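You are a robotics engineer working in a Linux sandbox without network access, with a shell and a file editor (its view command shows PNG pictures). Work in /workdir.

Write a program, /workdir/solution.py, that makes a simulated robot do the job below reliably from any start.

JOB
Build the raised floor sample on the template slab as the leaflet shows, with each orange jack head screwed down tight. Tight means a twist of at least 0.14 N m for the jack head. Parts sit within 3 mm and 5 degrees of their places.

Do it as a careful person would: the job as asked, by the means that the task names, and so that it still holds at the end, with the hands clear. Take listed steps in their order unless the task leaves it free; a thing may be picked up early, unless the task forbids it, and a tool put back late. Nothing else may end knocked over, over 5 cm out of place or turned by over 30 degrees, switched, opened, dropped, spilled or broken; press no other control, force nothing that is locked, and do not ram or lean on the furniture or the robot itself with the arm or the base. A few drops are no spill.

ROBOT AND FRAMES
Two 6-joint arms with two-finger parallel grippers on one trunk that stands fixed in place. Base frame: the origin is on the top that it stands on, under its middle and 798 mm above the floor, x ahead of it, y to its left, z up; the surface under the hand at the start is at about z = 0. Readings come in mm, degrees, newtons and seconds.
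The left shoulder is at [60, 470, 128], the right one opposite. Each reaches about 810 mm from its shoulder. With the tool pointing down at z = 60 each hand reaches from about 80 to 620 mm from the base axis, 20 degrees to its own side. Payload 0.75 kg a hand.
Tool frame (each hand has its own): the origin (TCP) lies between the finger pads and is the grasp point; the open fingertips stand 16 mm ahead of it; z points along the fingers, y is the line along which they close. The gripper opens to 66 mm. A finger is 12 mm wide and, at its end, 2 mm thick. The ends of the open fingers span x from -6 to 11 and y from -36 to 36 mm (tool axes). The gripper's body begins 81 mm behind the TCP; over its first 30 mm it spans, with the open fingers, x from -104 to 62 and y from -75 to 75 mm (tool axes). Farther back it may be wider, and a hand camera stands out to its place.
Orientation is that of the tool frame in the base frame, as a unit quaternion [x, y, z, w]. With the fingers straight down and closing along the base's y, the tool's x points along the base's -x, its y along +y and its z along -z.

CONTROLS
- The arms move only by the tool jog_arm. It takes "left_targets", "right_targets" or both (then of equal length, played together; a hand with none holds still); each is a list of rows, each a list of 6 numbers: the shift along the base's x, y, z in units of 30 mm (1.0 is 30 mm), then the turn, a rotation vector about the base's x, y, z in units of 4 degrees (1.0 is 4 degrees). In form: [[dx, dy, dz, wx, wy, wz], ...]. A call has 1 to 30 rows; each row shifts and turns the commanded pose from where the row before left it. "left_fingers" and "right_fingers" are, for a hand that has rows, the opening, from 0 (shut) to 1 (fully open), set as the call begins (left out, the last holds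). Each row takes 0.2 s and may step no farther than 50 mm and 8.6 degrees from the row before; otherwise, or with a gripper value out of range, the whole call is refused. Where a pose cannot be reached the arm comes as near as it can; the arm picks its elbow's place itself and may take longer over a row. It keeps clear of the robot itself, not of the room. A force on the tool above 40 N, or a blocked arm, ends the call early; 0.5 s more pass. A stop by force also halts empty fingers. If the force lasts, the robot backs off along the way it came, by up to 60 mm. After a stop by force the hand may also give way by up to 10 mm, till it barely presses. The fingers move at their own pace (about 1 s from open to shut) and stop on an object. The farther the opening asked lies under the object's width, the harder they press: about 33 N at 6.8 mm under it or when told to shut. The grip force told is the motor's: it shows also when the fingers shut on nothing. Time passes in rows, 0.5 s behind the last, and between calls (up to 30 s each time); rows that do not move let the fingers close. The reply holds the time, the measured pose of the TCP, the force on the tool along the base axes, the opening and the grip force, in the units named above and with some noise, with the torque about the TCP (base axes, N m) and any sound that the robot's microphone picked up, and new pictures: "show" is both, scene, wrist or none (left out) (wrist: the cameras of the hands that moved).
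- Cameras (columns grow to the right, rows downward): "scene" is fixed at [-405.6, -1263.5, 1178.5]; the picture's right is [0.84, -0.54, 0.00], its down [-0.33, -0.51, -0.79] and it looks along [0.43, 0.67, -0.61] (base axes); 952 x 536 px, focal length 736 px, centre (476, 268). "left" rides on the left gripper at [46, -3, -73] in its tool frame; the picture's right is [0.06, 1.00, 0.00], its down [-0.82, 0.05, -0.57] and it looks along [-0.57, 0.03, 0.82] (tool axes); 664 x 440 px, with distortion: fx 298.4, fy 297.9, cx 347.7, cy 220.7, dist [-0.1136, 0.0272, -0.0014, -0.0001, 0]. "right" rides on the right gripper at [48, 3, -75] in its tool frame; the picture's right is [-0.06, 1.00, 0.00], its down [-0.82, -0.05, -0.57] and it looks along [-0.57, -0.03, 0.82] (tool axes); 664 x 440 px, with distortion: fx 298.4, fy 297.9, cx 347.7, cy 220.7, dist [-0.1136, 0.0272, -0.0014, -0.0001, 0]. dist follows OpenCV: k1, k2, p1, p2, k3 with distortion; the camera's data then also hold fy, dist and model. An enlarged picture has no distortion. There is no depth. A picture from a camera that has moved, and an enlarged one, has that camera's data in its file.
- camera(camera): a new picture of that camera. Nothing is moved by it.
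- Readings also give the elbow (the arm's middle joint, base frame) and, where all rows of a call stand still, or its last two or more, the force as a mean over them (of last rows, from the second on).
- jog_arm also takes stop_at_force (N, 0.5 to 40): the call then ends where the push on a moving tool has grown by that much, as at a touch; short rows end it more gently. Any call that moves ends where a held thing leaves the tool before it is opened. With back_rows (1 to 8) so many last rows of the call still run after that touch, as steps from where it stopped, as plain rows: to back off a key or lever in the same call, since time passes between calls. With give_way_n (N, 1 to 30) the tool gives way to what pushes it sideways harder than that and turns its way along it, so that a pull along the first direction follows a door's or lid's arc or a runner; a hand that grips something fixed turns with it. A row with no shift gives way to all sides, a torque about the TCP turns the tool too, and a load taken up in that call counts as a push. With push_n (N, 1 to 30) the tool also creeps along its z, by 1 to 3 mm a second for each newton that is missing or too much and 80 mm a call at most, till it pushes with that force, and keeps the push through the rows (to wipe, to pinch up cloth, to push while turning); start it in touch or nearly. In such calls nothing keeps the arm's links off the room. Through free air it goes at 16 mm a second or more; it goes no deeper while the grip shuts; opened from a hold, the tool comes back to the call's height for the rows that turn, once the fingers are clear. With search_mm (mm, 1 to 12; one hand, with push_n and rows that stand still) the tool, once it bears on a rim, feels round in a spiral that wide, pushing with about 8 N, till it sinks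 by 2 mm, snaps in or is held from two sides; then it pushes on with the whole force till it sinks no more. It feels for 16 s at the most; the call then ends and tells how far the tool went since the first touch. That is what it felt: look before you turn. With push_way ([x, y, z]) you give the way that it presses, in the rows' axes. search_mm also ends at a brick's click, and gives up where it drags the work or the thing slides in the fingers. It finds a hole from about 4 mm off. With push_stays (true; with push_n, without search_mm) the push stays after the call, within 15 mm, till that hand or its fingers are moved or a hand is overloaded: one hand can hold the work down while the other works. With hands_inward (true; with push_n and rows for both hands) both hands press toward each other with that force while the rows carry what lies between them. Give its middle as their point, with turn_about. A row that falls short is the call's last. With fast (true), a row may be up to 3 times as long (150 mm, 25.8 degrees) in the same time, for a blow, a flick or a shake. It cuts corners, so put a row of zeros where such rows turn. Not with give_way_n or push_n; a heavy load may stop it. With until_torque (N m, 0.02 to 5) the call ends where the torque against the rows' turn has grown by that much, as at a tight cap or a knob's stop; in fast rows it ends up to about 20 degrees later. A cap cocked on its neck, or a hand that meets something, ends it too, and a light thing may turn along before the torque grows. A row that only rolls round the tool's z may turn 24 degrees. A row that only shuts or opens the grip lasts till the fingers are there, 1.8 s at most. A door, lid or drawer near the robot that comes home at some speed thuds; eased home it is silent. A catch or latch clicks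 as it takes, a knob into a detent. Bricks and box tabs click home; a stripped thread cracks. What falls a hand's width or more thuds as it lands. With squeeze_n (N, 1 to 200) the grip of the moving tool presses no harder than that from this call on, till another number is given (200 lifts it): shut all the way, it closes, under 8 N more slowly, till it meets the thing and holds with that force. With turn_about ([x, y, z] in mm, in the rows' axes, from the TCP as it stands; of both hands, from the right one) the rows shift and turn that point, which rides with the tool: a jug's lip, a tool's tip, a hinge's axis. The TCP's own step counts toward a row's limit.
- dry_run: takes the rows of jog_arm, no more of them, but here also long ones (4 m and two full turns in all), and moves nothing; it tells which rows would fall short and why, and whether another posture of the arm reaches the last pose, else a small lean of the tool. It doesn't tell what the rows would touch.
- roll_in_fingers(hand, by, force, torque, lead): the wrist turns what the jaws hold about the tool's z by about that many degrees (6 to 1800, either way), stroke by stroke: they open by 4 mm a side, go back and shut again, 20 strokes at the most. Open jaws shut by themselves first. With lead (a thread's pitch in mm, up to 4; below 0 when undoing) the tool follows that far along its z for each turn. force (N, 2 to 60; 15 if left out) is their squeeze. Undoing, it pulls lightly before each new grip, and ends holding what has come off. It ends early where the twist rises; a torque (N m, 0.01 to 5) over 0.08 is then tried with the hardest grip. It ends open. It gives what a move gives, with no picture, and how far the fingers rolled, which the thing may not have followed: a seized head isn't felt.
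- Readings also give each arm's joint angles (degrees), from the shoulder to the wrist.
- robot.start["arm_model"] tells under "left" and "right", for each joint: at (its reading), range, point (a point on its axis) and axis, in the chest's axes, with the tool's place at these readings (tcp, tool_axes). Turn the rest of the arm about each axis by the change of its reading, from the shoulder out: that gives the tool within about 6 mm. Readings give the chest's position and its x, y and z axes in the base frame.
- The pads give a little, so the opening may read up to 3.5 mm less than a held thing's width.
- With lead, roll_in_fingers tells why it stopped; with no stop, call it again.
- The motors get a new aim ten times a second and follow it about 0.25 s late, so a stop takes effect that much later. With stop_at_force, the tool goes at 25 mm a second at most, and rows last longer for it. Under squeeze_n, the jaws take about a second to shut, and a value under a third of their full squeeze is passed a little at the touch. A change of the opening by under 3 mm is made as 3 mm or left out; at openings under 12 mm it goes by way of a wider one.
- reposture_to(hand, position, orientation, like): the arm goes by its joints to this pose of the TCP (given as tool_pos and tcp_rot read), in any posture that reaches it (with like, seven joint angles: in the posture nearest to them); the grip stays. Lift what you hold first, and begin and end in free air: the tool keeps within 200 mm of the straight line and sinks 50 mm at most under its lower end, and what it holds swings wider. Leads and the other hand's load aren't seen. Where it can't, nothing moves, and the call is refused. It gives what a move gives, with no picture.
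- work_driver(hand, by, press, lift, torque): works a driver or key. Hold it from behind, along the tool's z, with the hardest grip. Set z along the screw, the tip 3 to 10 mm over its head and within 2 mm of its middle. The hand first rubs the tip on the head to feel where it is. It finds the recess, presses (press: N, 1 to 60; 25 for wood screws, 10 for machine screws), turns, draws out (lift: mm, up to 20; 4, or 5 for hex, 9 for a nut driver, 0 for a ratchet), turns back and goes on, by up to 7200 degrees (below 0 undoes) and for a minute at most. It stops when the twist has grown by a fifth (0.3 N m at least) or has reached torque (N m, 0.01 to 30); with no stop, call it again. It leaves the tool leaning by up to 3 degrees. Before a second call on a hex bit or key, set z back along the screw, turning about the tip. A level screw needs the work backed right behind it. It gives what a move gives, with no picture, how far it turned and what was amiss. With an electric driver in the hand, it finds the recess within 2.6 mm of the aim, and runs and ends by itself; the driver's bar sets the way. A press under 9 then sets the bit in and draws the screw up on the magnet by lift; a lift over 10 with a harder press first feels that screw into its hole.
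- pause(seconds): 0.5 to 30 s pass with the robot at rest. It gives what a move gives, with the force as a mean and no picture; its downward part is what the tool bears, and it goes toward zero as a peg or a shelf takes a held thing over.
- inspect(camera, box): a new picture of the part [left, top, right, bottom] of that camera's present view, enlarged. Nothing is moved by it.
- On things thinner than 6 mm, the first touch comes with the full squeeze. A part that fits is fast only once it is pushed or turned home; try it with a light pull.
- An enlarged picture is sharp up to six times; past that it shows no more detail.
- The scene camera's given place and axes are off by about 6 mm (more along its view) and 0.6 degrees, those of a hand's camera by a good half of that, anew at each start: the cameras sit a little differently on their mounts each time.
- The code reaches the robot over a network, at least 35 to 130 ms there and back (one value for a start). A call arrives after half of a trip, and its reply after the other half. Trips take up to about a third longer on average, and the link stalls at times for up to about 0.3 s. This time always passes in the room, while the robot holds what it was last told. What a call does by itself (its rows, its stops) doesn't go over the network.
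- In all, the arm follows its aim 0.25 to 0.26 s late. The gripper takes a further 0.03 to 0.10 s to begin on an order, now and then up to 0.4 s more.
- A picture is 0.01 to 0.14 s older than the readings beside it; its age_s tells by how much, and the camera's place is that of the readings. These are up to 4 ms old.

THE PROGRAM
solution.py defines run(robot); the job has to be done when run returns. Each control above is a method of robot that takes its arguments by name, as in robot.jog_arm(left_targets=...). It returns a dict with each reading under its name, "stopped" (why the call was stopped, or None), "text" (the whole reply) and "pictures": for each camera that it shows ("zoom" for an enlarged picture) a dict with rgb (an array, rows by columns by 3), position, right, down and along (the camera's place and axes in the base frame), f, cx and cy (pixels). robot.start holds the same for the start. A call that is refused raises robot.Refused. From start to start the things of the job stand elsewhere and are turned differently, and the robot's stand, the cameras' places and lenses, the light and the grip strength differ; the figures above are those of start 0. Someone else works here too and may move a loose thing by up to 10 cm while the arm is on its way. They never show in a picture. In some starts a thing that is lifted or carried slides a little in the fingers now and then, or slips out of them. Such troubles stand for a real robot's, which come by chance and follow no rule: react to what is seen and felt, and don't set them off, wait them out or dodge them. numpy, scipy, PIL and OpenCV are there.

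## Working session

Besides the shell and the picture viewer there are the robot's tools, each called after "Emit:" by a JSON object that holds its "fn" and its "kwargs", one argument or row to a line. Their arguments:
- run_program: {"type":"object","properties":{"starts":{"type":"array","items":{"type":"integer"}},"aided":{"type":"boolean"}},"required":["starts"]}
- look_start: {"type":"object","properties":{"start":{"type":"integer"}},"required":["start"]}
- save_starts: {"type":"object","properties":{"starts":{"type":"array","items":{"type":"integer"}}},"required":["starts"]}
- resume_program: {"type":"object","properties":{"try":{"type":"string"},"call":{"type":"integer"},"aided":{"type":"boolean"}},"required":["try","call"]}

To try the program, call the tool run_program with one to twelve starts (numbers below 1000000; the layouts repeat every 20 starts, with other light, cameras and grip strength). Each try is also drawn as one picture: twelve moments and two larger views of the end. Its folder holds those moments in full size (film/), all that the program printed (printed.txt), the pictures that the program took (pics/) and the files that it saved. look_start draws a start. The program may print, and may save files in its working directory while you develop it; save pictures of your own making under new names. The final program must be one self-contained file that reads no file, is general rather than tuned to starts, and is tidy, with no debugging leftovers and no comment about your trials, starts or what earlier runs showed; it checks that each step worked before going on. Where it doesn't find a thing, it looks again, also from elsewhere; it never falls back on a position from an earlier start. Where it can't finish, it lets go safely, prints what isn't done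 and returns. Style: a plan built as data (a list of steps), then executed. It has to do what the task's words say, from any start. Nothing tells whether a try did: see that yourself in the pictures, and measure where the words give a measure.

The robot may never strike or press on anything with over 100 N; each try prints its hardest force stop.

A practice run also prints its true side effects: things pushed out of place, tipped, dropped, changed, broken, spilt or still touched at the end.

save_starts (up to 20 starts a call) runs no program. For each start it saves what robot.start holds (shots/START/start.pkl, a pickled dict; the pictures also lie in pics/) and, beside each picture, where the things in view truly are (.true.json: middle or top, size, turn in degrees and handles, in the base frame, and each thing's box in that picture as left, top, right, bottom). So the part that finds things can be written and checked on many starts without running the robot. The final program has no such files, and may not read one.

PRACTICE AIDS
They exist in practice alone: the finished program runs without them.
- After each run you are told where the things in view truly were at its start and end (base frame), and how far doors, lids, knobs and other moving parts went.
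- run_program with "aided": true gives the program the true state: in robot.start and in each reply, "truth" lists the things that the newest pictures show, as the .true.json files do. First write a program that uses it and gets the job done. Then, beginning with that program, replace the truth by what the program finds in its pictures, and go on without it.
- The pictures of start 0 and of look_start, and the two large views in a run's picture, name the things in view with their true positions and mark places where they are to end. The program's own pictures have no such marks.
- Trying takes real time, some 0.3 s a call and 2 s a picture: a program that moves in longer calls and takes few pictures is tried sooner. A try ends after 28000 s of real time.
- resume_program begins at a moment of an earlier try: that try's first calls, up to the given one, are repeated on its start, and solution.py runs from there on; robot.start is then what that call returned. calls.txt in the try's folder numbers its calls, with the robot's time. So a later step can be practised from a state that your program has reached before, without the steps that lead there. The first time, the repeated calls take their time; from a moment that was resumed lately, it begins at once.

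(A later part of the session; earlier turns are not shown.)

Emit:
{"fn": "run_program", "kwargs": {
  "starts": [121,124,126,127,128,129,130,132,133,135,136,139]
}}

```text
start 121: the program ran to its end; ended at 1596 s after 1029 calls; force stops 0; side effects: none; picture: runs/022_start121/film.png
truly, at the start (base frame, mm): jack foot middle [501.0, 315.0, 29.0], turned -93.0 degrees; jack foot middle [545.0, -363.0, 29.0], turned -123.0 degrees; jack foot middle [285.0, 255.0, 29.0], turned -90.0 degrees; jack foot middle [285.0, -315.0, 29.0], turned -90.0 degrees; pine batten middle [350.0, -225.0, 31.0], turned 0.0 degrees; drilled floorboard middle [530.0, -140.0, 17.0], turned 0.0 degrees; pine batten middle [350.0, 165.0, 31.0], turned 0.0 degrees; drilled floorboard middle [530.0, 80.0, 17.0], turned 0.0 degrees; jack head middle [305.0, 460.0, 26.0], turned -20.0 degrees; jack head middle [411.0, -306.0, 35.0], turned -23.0 degrees; jack head middle [382.0, 226.0, 35.0], turned 81.0 degrees; jack head middle [280.0, -440.0, 35.0], turned 126.0 degrees; template slab middle [345.0, -30.0, 22.0], turned -90.0 degrees; teal work board middle [495.0, -30.0, 5.0], turned -90.0 degrees; leaflet middle [684.0, -30.0, 142.0], turned -90.0 degrees
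truly, at the end (base frame, mm): jack foot middle [404.0, 66.0, 49.0], turned 180.0 degrees; jack foot middle [284.0, -124.0, 49.0], turned 0.0 degrees; jack foot middle [284.0, 65.0, 49.0], turned 179.0 degrees; jack foot middle [405.0, -125.0, 49.0], turned -180.0 degrees; pine batten middle [337.0, -139.0, 53.0], turned -112.0 degrees; drilled floorboard middle [530.0, -140.0, 17.0], turned 0.0 degrees; pine batten middle [350.0, 170.0, 31.0], turned -1.0 degrees; drilled floorboard middle [530.0, 80.0, 17.0], turned 0.0 degrees; jack head middle [404.0, 66.0, 75.0], turned -20.0 degrees; jack head middle [284.0, -124.0, 75.0], turned 7.0 degrees; jack head middle [284.0, 65.0, 75.0], turned -45.0 degrees; jack head middle [405.0, -125.0, 75.0], turned -51.0 degrees; template slab middle [344.0, -30.0, 22.0], turned -90.0 degrees; teal work board middle [495.0, -30.0, 5.0], turned -90.0 degrees; leaflet middle [684.0, -30.0, 142.0], turned -90.0 degrees
forced drop
forced drop
the jack head doesn't sit in its place
the jack head doesn't sit in its place
forced drop
the jack head doesn't go into its seat
the jack head doesn't go into its seat
the jack head doesn't go into its seat
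forced drop
the fingers missed the batten
  File "solution.py", line 1672, in set
    way = self.fetch(step.kind, step.place)
  File "solution.py", line 1561, in fetch
    if not self.spot(arm, part):
           ~~~~~~~~~^^^^^^^^^^^
  File "solution.py", line 1497, in spot
    view = arm.look()
  File "solution.py", line 906, in look
    return self.view_of(self.robot.inspect(camera=self.name, box=box)["pictures"]["zoom"])
                        ~~~~~~~~~~~~~~~~~~^^^^^^^^^^^^^^^^^^^^^^^^^^^
  File "solution.py", line 1804, in call
    if len(LOG)>MAXCALLS or len(STOPS)>MAXSTOPS or wall.time()-T0>MAXWALL: raise Watchdog()
                                                                           ^^^^^^^^^^^^^^^^
<run_path>.Watchdog

start 124: the program ran to its end; ended at 1625 s after 1095 calls; force stops 0; side effects: none; picture: runs/022_start124/film.png
truly, at the start (base frame, mm): jack foot middle [478.0, 251.0, 29.0], turned -89.0 degrees; jack foot middle [368.0, -293.0, 29.0], turned -95.0 degrees; jack foot middle [285.0, 255.0, 29.0], turned -90.0 degrees; jack foot middle [269.0, -317.0, 29.0], turned 134.0 degrees; pine batten middle [350.0, -225.0, 31.0], turned 0.0 degrees; drilled floorboard middle [530.0, -140.0, 17.0], turned 0.0 degrees; pine batten middle [350.0, 165.0, 31.0], turned 0.0 degrees; drilled floorboard middle [530.0, 80.0, 17.0], turned 0.0 degrees; jack head middle [507.0, 348.0, 35.0], turned 38.0 degrees; jack head middle [513.0, -370.0, 35.0], turned 81.0 degrees; jack head middle [400.0, 262.0, 35.0], turned -162.0 degrees; jack head middle [320.0, -411.0, 35.0], turned 25.0 degrees; template slab middle [345.0, -30.0, 22.0], turned -90.0 degrees; teal work board middle [495.0, -30.0, 5.0], turned -90.0 degrees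; leaflet middle [684.0, -30.0, 142.0], turned -90.0 degrees
truly, at the end (base frame, mm): jack foot middle [404.0, 65.0, 49.0], turned 179.0 degrees; jack foot middle [284.0, -125.0, 49.0], turned 179.0 degrees; jack foot middle [284.0, 65.0, 49.0], turned -91.0 degrees; jack foot middle [404.0, -125.0, 49.0], turned 179.0 degrees; pine batten middle [343.0, -111.0, 57.0], turned 91.0 degrees; drilled floorboard middle [530.0, -140.0, 17.0], turned 0.0 degrees; pine batten middle [350.0, 165.0, 31.0], turned 0.0 degrees; drilled floorboard middle [530.0, 80.0, 17.0], turned 0.0 degrees; jack head middle [404.0, 65.0, 75.0], turned -51.0 degrees; jack head middle [404.0, -125.0, 75.0], turned 170.0 degrees; jack head middle [284.0, 65.0, 75.0], turned -162.0 degrees; jack head middle [284.0, -125.0, 75.0], turned -91.0 degrees; template slab middle [344.0, -30.0, 22.0], turned -90.0 degrees; teal work board middle [495.0, -30.0, 5.0], turned -90.0 degrees; leaflet middle [684.0, -30.0, 142.0], turned -90.0 degrees
forced drop
forced drop
forced drop
forced drop
the jack head doesn't stay in one place
the jack head doesn't sit in its place
the jack head doesn't sit in its place
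the jack head doesn't go into its seat
forced drop
forced drop
forced drop
  File "solution.py", line 1672, in set
    way = self.fetch(step.kind, step.place)
  File "solution.py", line 1561, in fetch
    if not self.spot(arm, part):
           ~~~~~~~~~^^^^^^^^^^^
  File "solution.py", line 1497, in spot
    view = arm.look()
  File "solution.py", line 906, in look
    return self.view_of(self.robot.inspect(camera=self.name, box=box)["pictures"]["zoom"])
                        ~~~~~~~~~~~~~~~~~~^^^^^^^^^^^^^^^^^^^^^^^^^^^
  File "solution.py", line 1804, in call
    if len(LOG)>MAXCALLS or len(STOPS)>MAXSTOPS or wall.time()-T0>MAXWALL: raise Watchdog()
                                                                           ^^^^^^^^^^^^^^^^
<run_path>.Watchdog

start 126: the program ran to its end; ended at 1537 s after 792 calls; force stops 0; side effects: none; picture: runs/022_start126/film.png
truly, at the start (base frame, mm): jack foot middle [307.0, 284.0, 29.0], turned 12.0 degrees; jack foot middle [405.0, -343.0, 29.0], turned -117.0 degrees; jack foot middle [317.0, 390.0, 29.0], turned 89.0 degrees; jack foot middle [515.0, -361.0, 29.0], turned 35.0 degrees; pine batten middle [286.0, -204.0, 31.0], turned -179.0 degrees; drilled floorboard middle [530.0, -140.0, 17.0], turned 0.0 degrees; pine batten middle [350.0, 165.0, 31.0], turned 0.0 degrees; drilled floorboard middle [530.0, 80.0, 17.0], turned 0.0 degrees; jack head middle [494.0, 359.0, 35.0], turned -5.0 degrees; jack head middle [272.0, -305.0, 35.0], turned -160.0 degrees; jack head middle [527.0, 234.0, 35.0], turned 66.0 degrees; jack head middle [306.0, -423.0, 35.0], turned 76.0 degrees; template slab middle [345.0, -30.0, 22.0], turned -90.0 degrees; teal work board middle [495.0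, -30.0, 5.0], turned -90.0 degrees; leaflet middle [684.0, -30.0, 142.0], turned -90.0 degrees
truly, at the end (base frame, mm): jack foot middle [284.0, 65.0, 49.0], turned 89.0 degrees; jack foot middle [284.0, -124.0, 49.0], turned 0.0 degrees; jack foot middle [404.0, 65.0, 49.0], turned 89.0 degrees; jack foot middle [405.0, -125.0, 49.0], turned 180.0 degrees; pine batten middle [354.0, -126.0, 53.0], turned 84.0 degrees; drilled floorboard middle [530.0, -140.0, 17.0], turned 0.0 degrees; pine batten middle [346.0, 168.0, 31.0], turned 2.0 degrees; drilled floorboard middle [530.0, 80.0, 17.0], turned 0.0 degrees; jack head middle [284.0, 65.0, 75.0], turned -36.0 degrees; jack head middle [405.0, -125.0, 75.0], turned -71.0 degrees; jack head middle [404.0, 65.0, 75.0], turned 34.0 degrees; jack head middle [284.0, -124.0, 75.0], turned 16.0 degrees; template slab middle [344.0, -30.0, 22.0], turned -90.0 degrees; teal work board middle [495.0, -30.0, 5.0], turned -90.0 degrees
forced drop
forced drop
a batten isn't where it was
the right arm stopped: stopped in row 19 (right hand): the held thing left the tool; the commanded pose is now the measured one
a batten isn't where it was
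forced drop
 is not a: return _jog(a,steps,opening,**k)
                                                                                         ~~~~^^^^^^^^^^^^^^^^^^^^^
  File "solution.py", line 1818, in g
    r=f(*a,**k)
  File "solution.py", line 800, in jog
    self.take(self.robot.jog_arm(**{self.name + "_targets": (some / ROW_UNITS).tolist()}, **options))
              ~~~~~~~~~~~~~~~~~~^^^^^^^^^^^^^^^^^^^^^^^^^^^^^^^^^^^^^^^^^^^^^^^^^^^^^^^^^^^^^^^^^^^^
  File "solution.py", line 1804, in call
    if len(LOG)>MAXCALLS or len(STOPS)>MAXSTOPS or wall.time()-T0>MAXWALL: raise Watchdog()
                                                                           ^^^^^^^^^^^^^^^^
<run_path>.Watchdog

start 127: the program ran to its end; ended at 1341 s after 845 calls; force stops 0; side effects: none; picture: runs/022_start127/film.png
truly, at the start (base frame, mm): jack foot middle [512.0, 427.0, 29.0], turned 123.0 degrees; jack foot middle [523.0, -278.0, 29.0], turned -99.0 degrees; jack foot middle [298.0, 321.0, 29.0], turned 149.0 degrees; jack foot middle [281.0, -255.0, 29.0], turned 25.0 degrees; pine batten middle [350.0, -175.0, 31.0], turned 0.0 degrees; drilled floorboard middle [530.0, -90.0, 17.0], turned 0.0 degrees; pine batten middle [350.0, 215.0, 31.0], turned 0.0 degrees; drilled floorboard middle [530.0, 130.0, 17.0], turned 0.0 degrees; jack head middle [312.0, 423.0, 35.0], turned 37.0 degrees; jack head middle [417.0, -258.0, 35.0], turned -177.0 degrees; jack head middle [496.0, 305.0, 35.0], turned -145.0 degrees; jack head middle [328.0, -403.0, 35.0], turned 123.0 degrees; template slab middle [345.0, 20.0, 22.0], turned -90.0 degrees; teal work board middle [495.0, 20.0, 5.0], turned -90.0 degrees; leaflet middle [684.0, 20.0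, 142.0], turned -90.0 degrees
truly, at the end (base frame, mm): jack foot middle [284.0, 115.0, 49.0], turned 90.0 degrees; jack foot middle [284.0, -75.0, 49.0], turned -90.0 degrees; jack foot middle [404.0, 115.0, 49.0], turned 89.0 degrees; jack foot middle [404.0, -75.0, 49.0], turned 89.0 degrees; pine batten middle [284.0, 21.0, 106.0], turned 90.0 degrees; drilled floorboard middle [345.0, -8.0, 121.0], turned 90.0 degrees; pine batten middle [405.0, 20.0, 106.0], turned 90.0 degrees; drilled floorboard middle [345.0, 49.0, 121.0], turned 90.0 degrees; jack head middle [404.0, 115.0, 75.0], turned 36.0 degrees; jack head middle [284.0, -75.0, 75.0], turned -146.0 degrees; jack head middle [284.0, 115.0, 75.0], turned 155.0 degrees
forced drop
forced drop
forced drop

start 128: the program ran to its end; ended at 1098 s after 740 calls; force stops 0; side effects: none; picture: runs/022_start128/film.png
truly, at the start (base frame, mm): jack foot middle [315.0, 468.0, 20.0], turned -148.0 degrees; jack foot middle [499.0, -390.0, 29.0], turned -15.0 degrees; jack foot middle [281.0, 266.0, 29.0], turned 31.0 degrees; jack foot middle [307.0, -333.0, 29.0], turned -72.0 degrees; pine batten middle [350.0, -225.0, 31.0], turned 0.0 degrees; drilled floorboard middle [530.0, -140.0, 17.0], turned 0.0 degrees; pine batten middle [307.0, 177.0, 31.0], turned 179.0 degrees; drilled floorboard middle [530.0, 80.0, 17.0], turned 0.0 degrees; jack head middle [397.0, -290.0, 35.0], turned -18.0 degrees; jack head middle [519.0, 243.0, 35.0], turned -17.0 degrees; jack head middle [322.0, -457.0, 35.0], turned 160.0 degrees; template slab middle [345.0, -30.0, 22.0], turned -90.0 degrees; teal work board middle [495.0, -30.0, 5.0], turned -90.0 degrees; leaflet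 middle [684.0, -30.0, 142.0], turned -90.0 degrees
truly, at the end (base frame, mm): jack foot middle [284.0, 66.0, 49.0], turned 90.0 degrees; jack foot middle [284.0, -124.0, 49.0], turned 90.0 degrees; jack foot middle [404.0, 66.0, 49.0], turned -1.0 degrees; jack foot middle [404.0, -124.0, 49.0], turned 0.0 degrees; pine batten middle [403.0, -28.0, 106.0], turned 90.0 degrees; drilled floorboard middle [343.0, -57.0, 121.0], turned -90.0 degrees; pine batten middle [284.0, -28.0, 106.0], turned 90.0 degrees; drilled floorboard middle [343.0, 1.0, 121.0], turned 90.0 degrees; jack head middle [284.0, 66.0, 75.0], turned -128.0 degrees; jack head middle [404.0, 66.0, 75.0], turned -108.0 degrees; jack head middle [284.0, -124.0, 75.0], turned 70.0 degrees
forced drop

start 129: the program ran to its end; ended at 1528 s after 915 calls; force stops 0; side effects: none; picture: runs/022_start129/film.png
truly, at the start (base frame, mm): jack foot middle [293.0, 250.0, 29.0], turned -90.0 degrees; jack foot middle [439.0, -444.0, 29.0], turned -168.0 degrees; jack foot middle [503.0, 446.0, 20.0], turned -167.0 degrees; jack foot middle [322.0, -311.0, 29.0], turned 93.0 degrees; pine batten middle [350.0, -225.0, 31.0], turned 0.0 degrees; drilled floorboard middle [530.0, -140.0, 17.0], turned 0.0 degrees; pine batten middle [350.0, 165.0, 31.0], turned 0.0 degrees; drilled floorboard middle [530.0, 80.0, 17.0], turned 0.0 degrees; jack head middle [303.0, 365.0, 35.0], turned 74.0 degrees; jack head middle [529.0, -335.0, 35.0], turned -146.0 degrees; jack head middle [491.0, 262.0, 35.0], turned -111.0 degrees; jack head middle [298.0, -447.0, 35.0], turned 83.0 degrees; template slab middle [345.0, -30.0, 22.0], turned -90.0 degrees; teal work board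 middle [495.0, -30.0, 5.0], turned -90.0 degrees; leaflet middle [684.0, -30.0, 142.0], turned -90.0 degrees
truly, at the end (base frame, mm): jack foot middle [405.0, 66.0, 49.0], turned -90.0 degrees; jack foot middle [404.0, -125.0, 49.0], turned -91.0 degrees; jack foot middle [284.0, 65.0, 49.0], turned -180.0 degrees; jack foot middle [285.0, -125.0, 49.0], turned 90.0 degrees; pine batten middle [405.0, -30.0, 106.0], turned 90.0 degrees; drilled floorboard middle [308.0, -49.0, 131.0], turned -73.0 degrees; pine batten middle [285.0, -30.0, 91.0], turned -90.0 degrees; drilled floorboard middle [345.0, -2.0, 121.0], turned -90.0 degrees; jack head middle [284.0, 65.0, 75.0], turned 134.0 degrees; jack head middle [285.0, -125.0, 75.0], turned -40.0 degrees; jack head middle [405.0, 66.0, 75.0], turned 129.0 degrees; jack head middle [404.0, -125.0, 75.0], turned -128.0 degrees; template slab middle [344.0, -30.0, 22.0], turned -90.0 degrees; teal work board middle [495.0, -30.0, 5.0], turned -90.0 degrees
forced drop
forced drop
forced drop
forced drop
the fingers missed the batten
forced drop
forced drop
forced drop
 is not a: return _jog(a,steps,opening,**k)
                                                                                         ~~~~^^^^^^^^^^^^^^^^^^^^^
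  File "solution.py", line 1818, in g
    r=f(*a,**k)
  File "solution.py", line 800, in jog
    self.take(self.robot.jog_arm(**{self.name + "_targets": (some / ROW_UNITS).tolist()}, **options))
              ~~~~~~~~~~~~~~~~~~^^^^^^^^^^^^^^^^^^^^^^^^^^^^^^^^^^^^^^^^^^^^^^^^^^^^^^^^^^^^^^^^^^^^
  File "solution.py", line 1804, in call
    if len(LOG)>MAXCALLS or len(STOPS)>MAXSTOPS or wall.time()-T0>MAXWALL: raise Watchdog()
                                                                           ^^^^^^^^^^^^^^^^
<run_path>.Watchdog

start 130: the program ran to its end; ended at 1084 s after 642 calls; force stops 0; side effects: none; picture: runs/022_start130/film.png
truly, at the start (base frame, mm): jack foot middle [491.0, 258.0, 29.0], turned -35.0 degrees; jack foot middle [433.0, -375.0, 29.0], turned -37.0 degrees; jack foot middle [499.0, 379.0, 29.0], turned -54.0 degrees; jack foot middle [269.0, -333.0, 29.0], turned 180.0 degrees; pine batten middle [350.0, -225.0, 31.0], turned 0.0 degrees; drilled floorboard middle [530.0, -140.0, 17.0], turned 0.0 degrees; pine batten middle [350.0, 165.0, 31.0], turned 0.0 degrees; drilled floorboard middle [530.0, 80.0, 17.0], turned 0.0 degrees; jack head middle [302.0, 272.0, 35.0], turned 39.0 degrees; jack head middle [409.0, -490.0, 25.0], turned -36.0 degrees; jack head middle [367.0, 471.0, 26.0], turned 166.0 degrees; jack head middle [291.0, -452.0, 35.0], turned 25.0 degrees; template slab middle [345.0, -30.0, 22.0], turned -90.0 degrees; teal work board middle [495.0, -30.0, 5.0], turned -90.0 degrees; leaflet middle [684.0, -30.0, 142.0], turned -90.0 degrees
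truly, at the end (base frame, mm): jack foot middle [285.0, 64.0, 49.0], turned -90.0 degrees; jack foot middle [404.0, -126.0, 49.0], turned 179.0 degrees; jack foot middle [405.0, 64.0, 49.0], turned -180.0 degrees; jack foot middle [284.0, -125.0, 49.0], turned -91.0 degrees; pine batten middle [350.0, -225.0, 31.0], turned 0.0 degrees; drilled floorboard middle [530.0, -140.0, 17.0], turned 0.0 degrees; pine batten middle [350.0, 165.0, 31.0], turned 0.0 degrees; drilled floorboard middle [530.0, 80.0, 17.0], turned 0.0 degrees; jack head middle [302.0, 272.0, 35.0], turned 39.0 degrees; jack head middle [404.0, -126.0, 75.0], turned 153.0 degrees; jack head middle [359.0, 212.0, 34.0], turned 105.0 degrees; jack head middle [284.0, -125.0, 75.0], turned 141.0 degrees
forced drop
forced drop
forced drop
forced drop
no hand can take the jack head
no hand can take the jack head
no hand can take the jack head
no hand can take the jack head
no hand can take the jack head
a jack head can't be taken
no hand can take the jack head
no hand can take the jack head
Not done: set jack head at (60, 95); screw jack head at (60, 95); set jack head at (-60, 95); screw jack head at (-60, 95); set batten at (60, 0); set batten at (-60, 0); set floorboard at (0, 28.5); set floorboard at (0, -28.5); check floorboard at (0, 28.5)

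start 132: the program ran to its end; ended at 1601 s after 918 calls; force stops 0; side effects: none; picture: runs/022_start132/film.png
truly, at the start (base frame, mm): jack foot middle [490.0, 193.0, 29.0], turned 179.0 degrees; jack foot middle [418.0, -406.0, 29.0], turned 31.0 degrees; jack foot middle [530.0, 276.0, 29.0], turned -1.0 degrees; jack foot middle [266.0, -403.0, 29.0], turned -149.0 degrees; pine batten middle [350.0, -275.0, 31.0], turned 0.0 degrees; drilled floorboard middle [530.0, -190.0, 17.0], turned 0.0 degrees; pine batten middle [350.0, 115.0, 31.0], turned 0.0 degrees; drilled floorboard middle [530.0, 30.0, 17.0], turned 0.0 degrees; jack head middle [444.0, 300.0, 35.0], turned -15.0 degrees; jack head middle [523.0, -439.0, 35.0], turned -92.0 degrees; jack head middle [323.0, 323.0, 35.0], turned 64.0 degrees; jack head middle [279.0, -509.0, 35.0], turned 76.0 degrees; template slab middle [345.0, -80.0, 22.0], turned -90.0 degrees; teal work board middle [495.0, -80.0, 5.0], turned -90.0 degrees; leaflet middle [684.0, -80.0, 142.0], turned -90.0 degrees
truly, at the end (base frame, mm): jack foot middle [283.0, 16.0, 49.0], turned -180.0 degrees; jack foot middle [404.0, -174.0, 49.0], turned 90.0 degrees; jack foot middle [403.0, 16.0, 49.0], turned 0.0 degrees; jack foot middle [283.0, -174.0, 49.0], turned -91.0 degrees; pine batten middle [404.0, -78.0, 106.0], turned -90.0 degrees; drilled floorboard middle [530.0, -190.0, 17.0], turned 0.0 degrees; pine batten middle [324.0, 7.0, 53.0], turned -88.0 degrees; drilled floorboard middle [530.0, 30.0, 17.0], turned 0.0 degrees; jack head middle [403.0, 16.0, 75.0], turned 166.0 degrees; jack head middle [283.0, -174.0, 75.0], turned -2.0 degrees; jack head middle [283.0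, 16.0, 75.0], turned 64.0 degrees; jack head middle [404.0, -174.0, 75.0], turned -105.0 degrees; template slab middle [343.0, -79.0, 22.0], turned -90.0 degrees; teal work board middle [495.0, -80.0, 5.0], turned -90.0 degrees
the left arm stopped: stopped in row 14 (left hand): the held thing left the tool; the commanded pose is now the measured one
the jack foot doesn't go into its seat
forced drop
forced drop
forced drop
forced drop
forced drop
a batten isn't where it was
oose(kind, place)
  File "solution.py", line 1533, in choose
    self.survey(self.surveys.pop(0))
    ~~~~~~~~~~~^^^^^^^^^^^^^^^^^^^^^
  File "solution.py", line 1818, in g
    r=f(*a,**k)
  File "solution.py", line 1487, in survey
    view = arm.look()
  File "solution.py", line 906, in look
    return self.view_of(self.robot.inspect(camera=self.name, box=box)["pictures"]["zoom"])
                        ~~~~~~~~~~~~~~~~~~^^^^^^^^^^^^^^^^^^^^^^^^^^^
  File "solution.py", line 1804, in call
    if len(LOG)>MAXCALLS or len(STOPS)>MAXSTOPS or wall.time()-T0>MAXWALL: raise Watchdog()
                                                                           ^^^^^^^^^^^^^^^^
<run_path>.Watchdog

start 133: the program ran to its end; ended at 1534 s after 791 calls; force stops 0; side effects: none; picture: runs/022_start133/film.png
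truly, at the start (base frame, mm): jack foot middle [436.0, 359.0, 20.0], turned -169.0 degrees; jack foot middle [415.0, -415.0, 29.0], turned -90.0 degrees; jack foot middle [323.0, 226.0, 29.0], turned -99.0 degrees; jack foot middle [284.0, -466.0, 29.0], turned -126.0 degrees; pine batten middle [350.0, -325.0, 31.0], turned 0.0 degrees; drilled floorboard middle [530.0, -240.0, 17.0], turned 0.0 degrees; pine batten middle [350.0, 65.0, 31.0], turned 0.0 degrees; drilled floorboard middle [530.0, -20.0, 17.0], turned 0.0 degrees; jack head middle [527.0, 223.0, 35.0], turned -156.0 degrees; jack head middle [490.0, -471.0, 35.0], turned 95.0 degrees; jack head middle [293.0, 322.0, 26.0], turned -138.0 degrees; jack head middle [339.0, -558.0, 35.0], turned -137.0 degrees; template slab middle [345.0, -130.0, 22.0], turned -90.0 degrees; teal work board middle [495.0, -130.0, 5.0], turned -90.0 degrees; leaflet middle [684.0, -130.0, 142.0], turned -90.0 degrees
truly, at the end (base frame, mm): jack foot middle [404.0, -35.0, 49.0], turned -1.0 degrees; jack foot middle [283.0, -225.0, 49.0], turned -90.0 degrees; jack foot middle [284.0, -35.0, 49.0], turned 179.0 degrees; jack foot middle [404.0, -225.0, 49.0], turned 89.0 degrees; pine batten middle [320.0, -229.0, 53.0], turned 90.0 degrees; drilled floorboard middle [530.0, -240.0, 17.0], turned 0.0 degrees; pine batten middle [405.0, -130.0, 106.0], turned 90.0 degrees; drilled floorboard middle [530.0, -20.0, 17.0], turned 0.0 degrees; jack head middle [404.0, -35.0, 75.0], turned 173.0 degrees; jack head middle [404.0, -225.0, 75.0], turned -116.0 degrees; jack head middle [284.0, -35.0, 75.0], turned -79.0 degrees; jack head middle [283.0, -225.0, 75.0], turned 163.0 degrees; spirit level middle [680.0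, -665.0, 26.0], turned 0.0 degrees
forced drop
forced drop
forced drop
a batten isn't where it was
a batten isn't where it was
oose(kind, place)
  File "solution.py", line 1533, in choose
    self.survey(self.surveys.pop(0))
    ~~~~~~~~~~~^^^^^^^^^^^^^^^^^^^^^
  File "solution.py", line 1818, in g
    r=f(*a,**k)
  File "solution.py", line 1487, in survey
    view = arm.look()
  File "solution.py", line 906, in look
    return self.view_of(self.robot.inspect(camera=self.name, box=box)["pictures"]["zoom"])
                        ~~~~~~~~~~~~~~~~~~^^^^^^^^^^^^^^^^^^^^^^^^^^^
  File "solution.py", line 1804, in call
    if len(LOG)>MAXCALLS or len(STOPS)>MAXSTOPS or wall.time()-T0>MAXWALL: raise Watchdog()
                                                                           ^^^^^^^^^^^^^^^^
<run_path>.Watchdog

start 135: the program ran to its end; ended at 1315 s after 893 calls; force stops 0; side effects: none; picture: runs/022_start135/film.png
truly, at the start (base frame, mm): jack foot middle [512.0, 351.0, 29.0], turned 152.0 degrees; jack foot middle [384.0, -309.0, 29.0], turned -110.0 degrees; jack foot middle [315.0, 265.0, 29.0], turned 64.0 degrees; jack foot middle [281.0, -393.0, 29.0], turned 7.0 degrees; pine batten middle [350.0, -225.0, 31.0], turned 0.0 degrees; drilled floorboard middle [522.0, -123.0, 17.0], turned -1.0 degrees; pine batten middle [350.0, 165.0, 31.0], turned 0.0 degrees; drilled floorboard middle [530.0, 80.0, 17.0], turned 0.0 degrees; jack head middle [348.0, 488.0, 26.0], turned 83.0 degrees; jack head middle [367.0, -450.0, 35.0], turned 9.0 degrees; jack head middle [423.0, 237.0, 35.0], turned -40.0 degrees; jack head middle [492.0, -432.0, 35.0], turned -138.0 degrees; template slab middle [345.0, -30.0, 22.0],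 turned -90.0 degrees; teal work board middle [495.0, -30.0, 5.0], turned -90.0 degrees; leaflet middle [684.0, -30.0, 142.0], turned -90.0 degrees
truly, at the end (base frame, mm): jack foot middle [284.0, 65.0, 49.0], turned 90.0 degrees; jack foot middle [404.0, -126.0, 49.0], turned -91.0 degrees; jack foot middle [423.0, 85.0, 69.0], turned -27.0 degrees; jack foot middle [284.0, -125.0, 49.0], turned 89.0 degrees; pine batten middle [350.0, -225.0, 31.0], turned 0.0 degrees; drilled floorboard middle [522.0, -123.0, 17.0], turned -1.0 degrees; pine batten middle [350.0, 165.0, 31.0], turned 0.0 degrees; drilled floorboard middle [530.0, 80.0, 17.0], turned 0.0 degrees; jack head middle [391.0, 50.0, 58.0], turned -26.0 degrees; jack head middle [284.0, -125.0, 75.0], turned -23.0 degrees; jack head middle [361.0, -30.0, 60.0], turned -109.0 degrees; jack head middle [404.0, -126.0, 75.0], turned 10.0 degrees
the jack head doesn't sit in its place
forced drop
the jack head doesn't go into its seat
the jack head doesn't sit in its place
the jack head isn't seen in its place
the jack head doesn't sit in its place
a jack head isn't where it was
the jack head isn't down tight
the jack head isn't seen in its place
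the jack head doesn't sit in its place
a jack head isn't where it was
a jack head isn't where it was
the jack head has shifted in the fingers
Not done: screw jack head at (60, 95); set jack head at (-60, 95); screw jack head at (-60, 95); set batten at (60, 0); set batten at (-60, 0); set floorboard at (0, 28.5); set floorboard at (0, -28.5); check floorboard at (0, 28.5)

start 136: the program ran to its end; ended at 1581 s after 919 calls; force stops 0; side effects: none; picture: runs/022_start136/film.png
truly, at the start (base frame, mm): jack foot middle [312.0, 258.0, 29.0], turned 125.0 degrees; jack foot middle [510.0, -406.0, 29.0], turned 60.0 degrees; jack foot middle [281.0, 447.0, 20.0], turned 2.0 degrees; jack foot middle [267.0, -352.0, 29.0], turned 93.0 degrees; pine batten middle [350.0, -225.0, 31.0], turned 0.0 degrees; drilled floorboard middle [530.0, -140.0, 17.0], turned 0.0 degrees; pine batten middle [350.0, 165.0, 31.0], turned 0.0 degrees; drilled floorboard middle [530.0, 80.0, 17.0], turned 0.0 degrees; jack head middle [502.0, 452.0, 26.0], turned -176.0 degrees; jack head middle [367.0, -400.0, 35.0], turned 23.0 degrees; jack head middle [444.0, 357.0, 35.0], turned 168.0 degrees; jack head middle [428.0, -302.0, 35.0], turned -124.0 degrees; template slab middle [345.0, -30.0, 22.0], turned -90.0 degrees; teal work board middle [495.0, -30.0, 5.0], turned -90.0 degrees; leaflet middle [684.0, -30.0, 142.0], turned -90.0 degrees
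truly, at the end (base frame, mm): jack foot middle [404.0, 65.0, 49.0], turned 89.0 degrees; jack foot middle [284.0, -125.0, 49.0], turned 0.0 degrees; jack foot middle [285.0, 65.0, 49.0], turned 180.0 degrees; jack foot middle [405.0, -125.0, 49.0], turned 180.0 degrees; pine batten middle [404.0, -29.0, 106.0], turned 90.0 degrees; drilled floorboard middle [530.0, -140.0, 17.0], turned 0.0 degrees; pine batten middle [285.0, -31.0, 106.0], turned -90.0 degrees; drilled floorboard middle [321.0, 10.0, 133.0], turned 70.0 degrees; jack head middle [404.0, 65.0, 75.0], turned 123.0 degrees; jack head middle [284.0, -125.0, 75.0], turned -7.0 degrees; jack head middle [285.0, 65.0, 75.0], turned -146.0 degrees; jack head middle [405.0, -125.0, 75.0], turned 112.0 degrees; template slab middle [344.0, -30.0, 22.0], turned -90.0 degrees; teal work board middle [495.0, -30.0, 5.0], turned -90.0 degrees; leaflet middle [684.0, -30.0, 142.0], turned -90.0 degrees
forced drop
forced drop
forced drop
forced drop
forced drop
forced drop
forced drop
 is not a: return _jog(a,steps,opening,**k)
                                                                                         ~~~~^^^^^^^^^^^^^^^^^^^^^
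  File "solution.py", line 1818, in g
    r=f(*a,**k)
  File "solution.py", line 800, in jog
    self.take(self.robot.jog_arm(**{self.name + "_targets": (some / ROW_UNITS).tolist()}, **options))
              ~~~~~~~~~~~~~~~~~~^^^^^^^^^^^^^^^^^^^^^^^^^^^^^^^^^^^^^^^^^^^^^^^^^^^^^^^^^^^^^^^^^^^^
  File "solution.py", line 1804, in call
    if len(LOG)>MAXCALLS or len(STOPS)>MAXSTOPS or wall.time()-T0>MAXWALL: raise Watchdog()
                                                                           ^^^^^^^^^^^^^^^^
<run_path>.Watchdog

start 139: the program ran to its end; ended at 1566 s after 821 calls; force stops 0; side effects: rf batten1 is still touched; picture: runs/022_start139/film.png
truly, at the start (base frame, mm): jack foot middle [294.0, 445.0, 20.0], turned -146.0 degrees; jack foot middle [273.0, -339.0, 29.0], turned -99.0 degrees; jack foot middle [300.0, 344.0, 29.0], turned -59.0 degrees; jack foot middle [523.0, -380.0, 29.0], turned 157.0 degrees; pine batten middle [350.0, -225.0, 31.0], turned 0.0 degrees; drilled floorboard middle [530.0, -140.0, 17.0], turned 0.0 degrees; pine batten middle [350.0, 165.0, 31.0], turned 0.0 degrees; drilled floorboard middle [530.0, 80.0, 17.0], turned 0.0 degrees; jack head middle [503.0, 283.0, 35.0], turned -177.0 degrees; jack head middle [502.0, -292.0, 35.0], turned -166.0 degrees; jack head middle [511.0, 373.0, 35.0], turned -86.0 degrees; jack head middle [297.0, -456.0, 35.0], turned 163.0 degrees; template slab middle [345.0, -30.0, 22.0], turned -90.0 degrees; teal work board middle [495.0, -30.0, 5.0], turned -90.0 degrees; leaflet middle [684.0, -30.0, 142.0], turned -90.0 degrees
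truly, at the end (base frame, mm): jack foot middle [283.0, 64.0, 51.0], turned 90.0 degrees; jack foot middle [284.0, -125.0, 49.0], turned -91.0 degrees; jack foot middle [405.0, 65.0, 49.0], turned 179.0 degrees; jack foot middle [404.0, -125.0, 49.0], turned 89.0 degrees; pine batten middle [405.0, -30.0, 106.0], turned -90.0 degrees; drilled floorboard middle [530.0, -140.0, 17.0], turned 0.0 degrees; pine batten middle [315.0, 59.0, 65.0], turned -84.0 degrees; drilled floorboard middle [530.0, 80.0, 17.0], turned 0.0 degrees; jack head middle [405.0, 65.0, 75.0], turned 62.0 degrees; jack head middle [404.0, -125.0, 75.0], turned -77.0 degrees; jack head middle [281.0, 64.0, 78.0], turned -116.0 degrees; jack head middle [284.0, -125.0, 75.0], turned -178.0 degrees; template slab middle [344.0, -30.0, 22.0], turned -90.0 degrees; teal work board middle [495.0, -30.0, 5.0], turned -90.0 degrees; leaflet middle [684.0, -30.0, 142.0], turned -90.0 degrees
forced drop
forced drop
the jack head doesn't sit in its place
forced drop
forced drop
a batten isn't where it was
line 1567, in fetch
    self.take(arm, part, now @ way.grip)
    ~~~~~~~~~^^^^^^^^^^^^^^^^^^^^^^^^^^^
  File "solution.py", line 1818, in g
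    r=f(*a,**k)
  File "solution.py", line 1586, in take
    self.examine(arm.look())
                 ~~~~~~~~^^
  File "solution.py", line 906, in look
    return self.view_of(self.robot.inspect(camera=self.name, box=box)["pictures"]["zoom"])
                        ~~~~~~~~~~~~~~~~~~^^^^^^^^^^^^^^^^^^^^^^^^^^^
  File "solution.py", line 1804, in call
    if len(LOG)>MAXCALLS or len(STOPS)>MAXSTOPS or wall.time()-T0>MAXWALL: raise Watchdog()
                                                                           ^^^^^^^^^^^^^^^^
<run_path>.Watchdog
```

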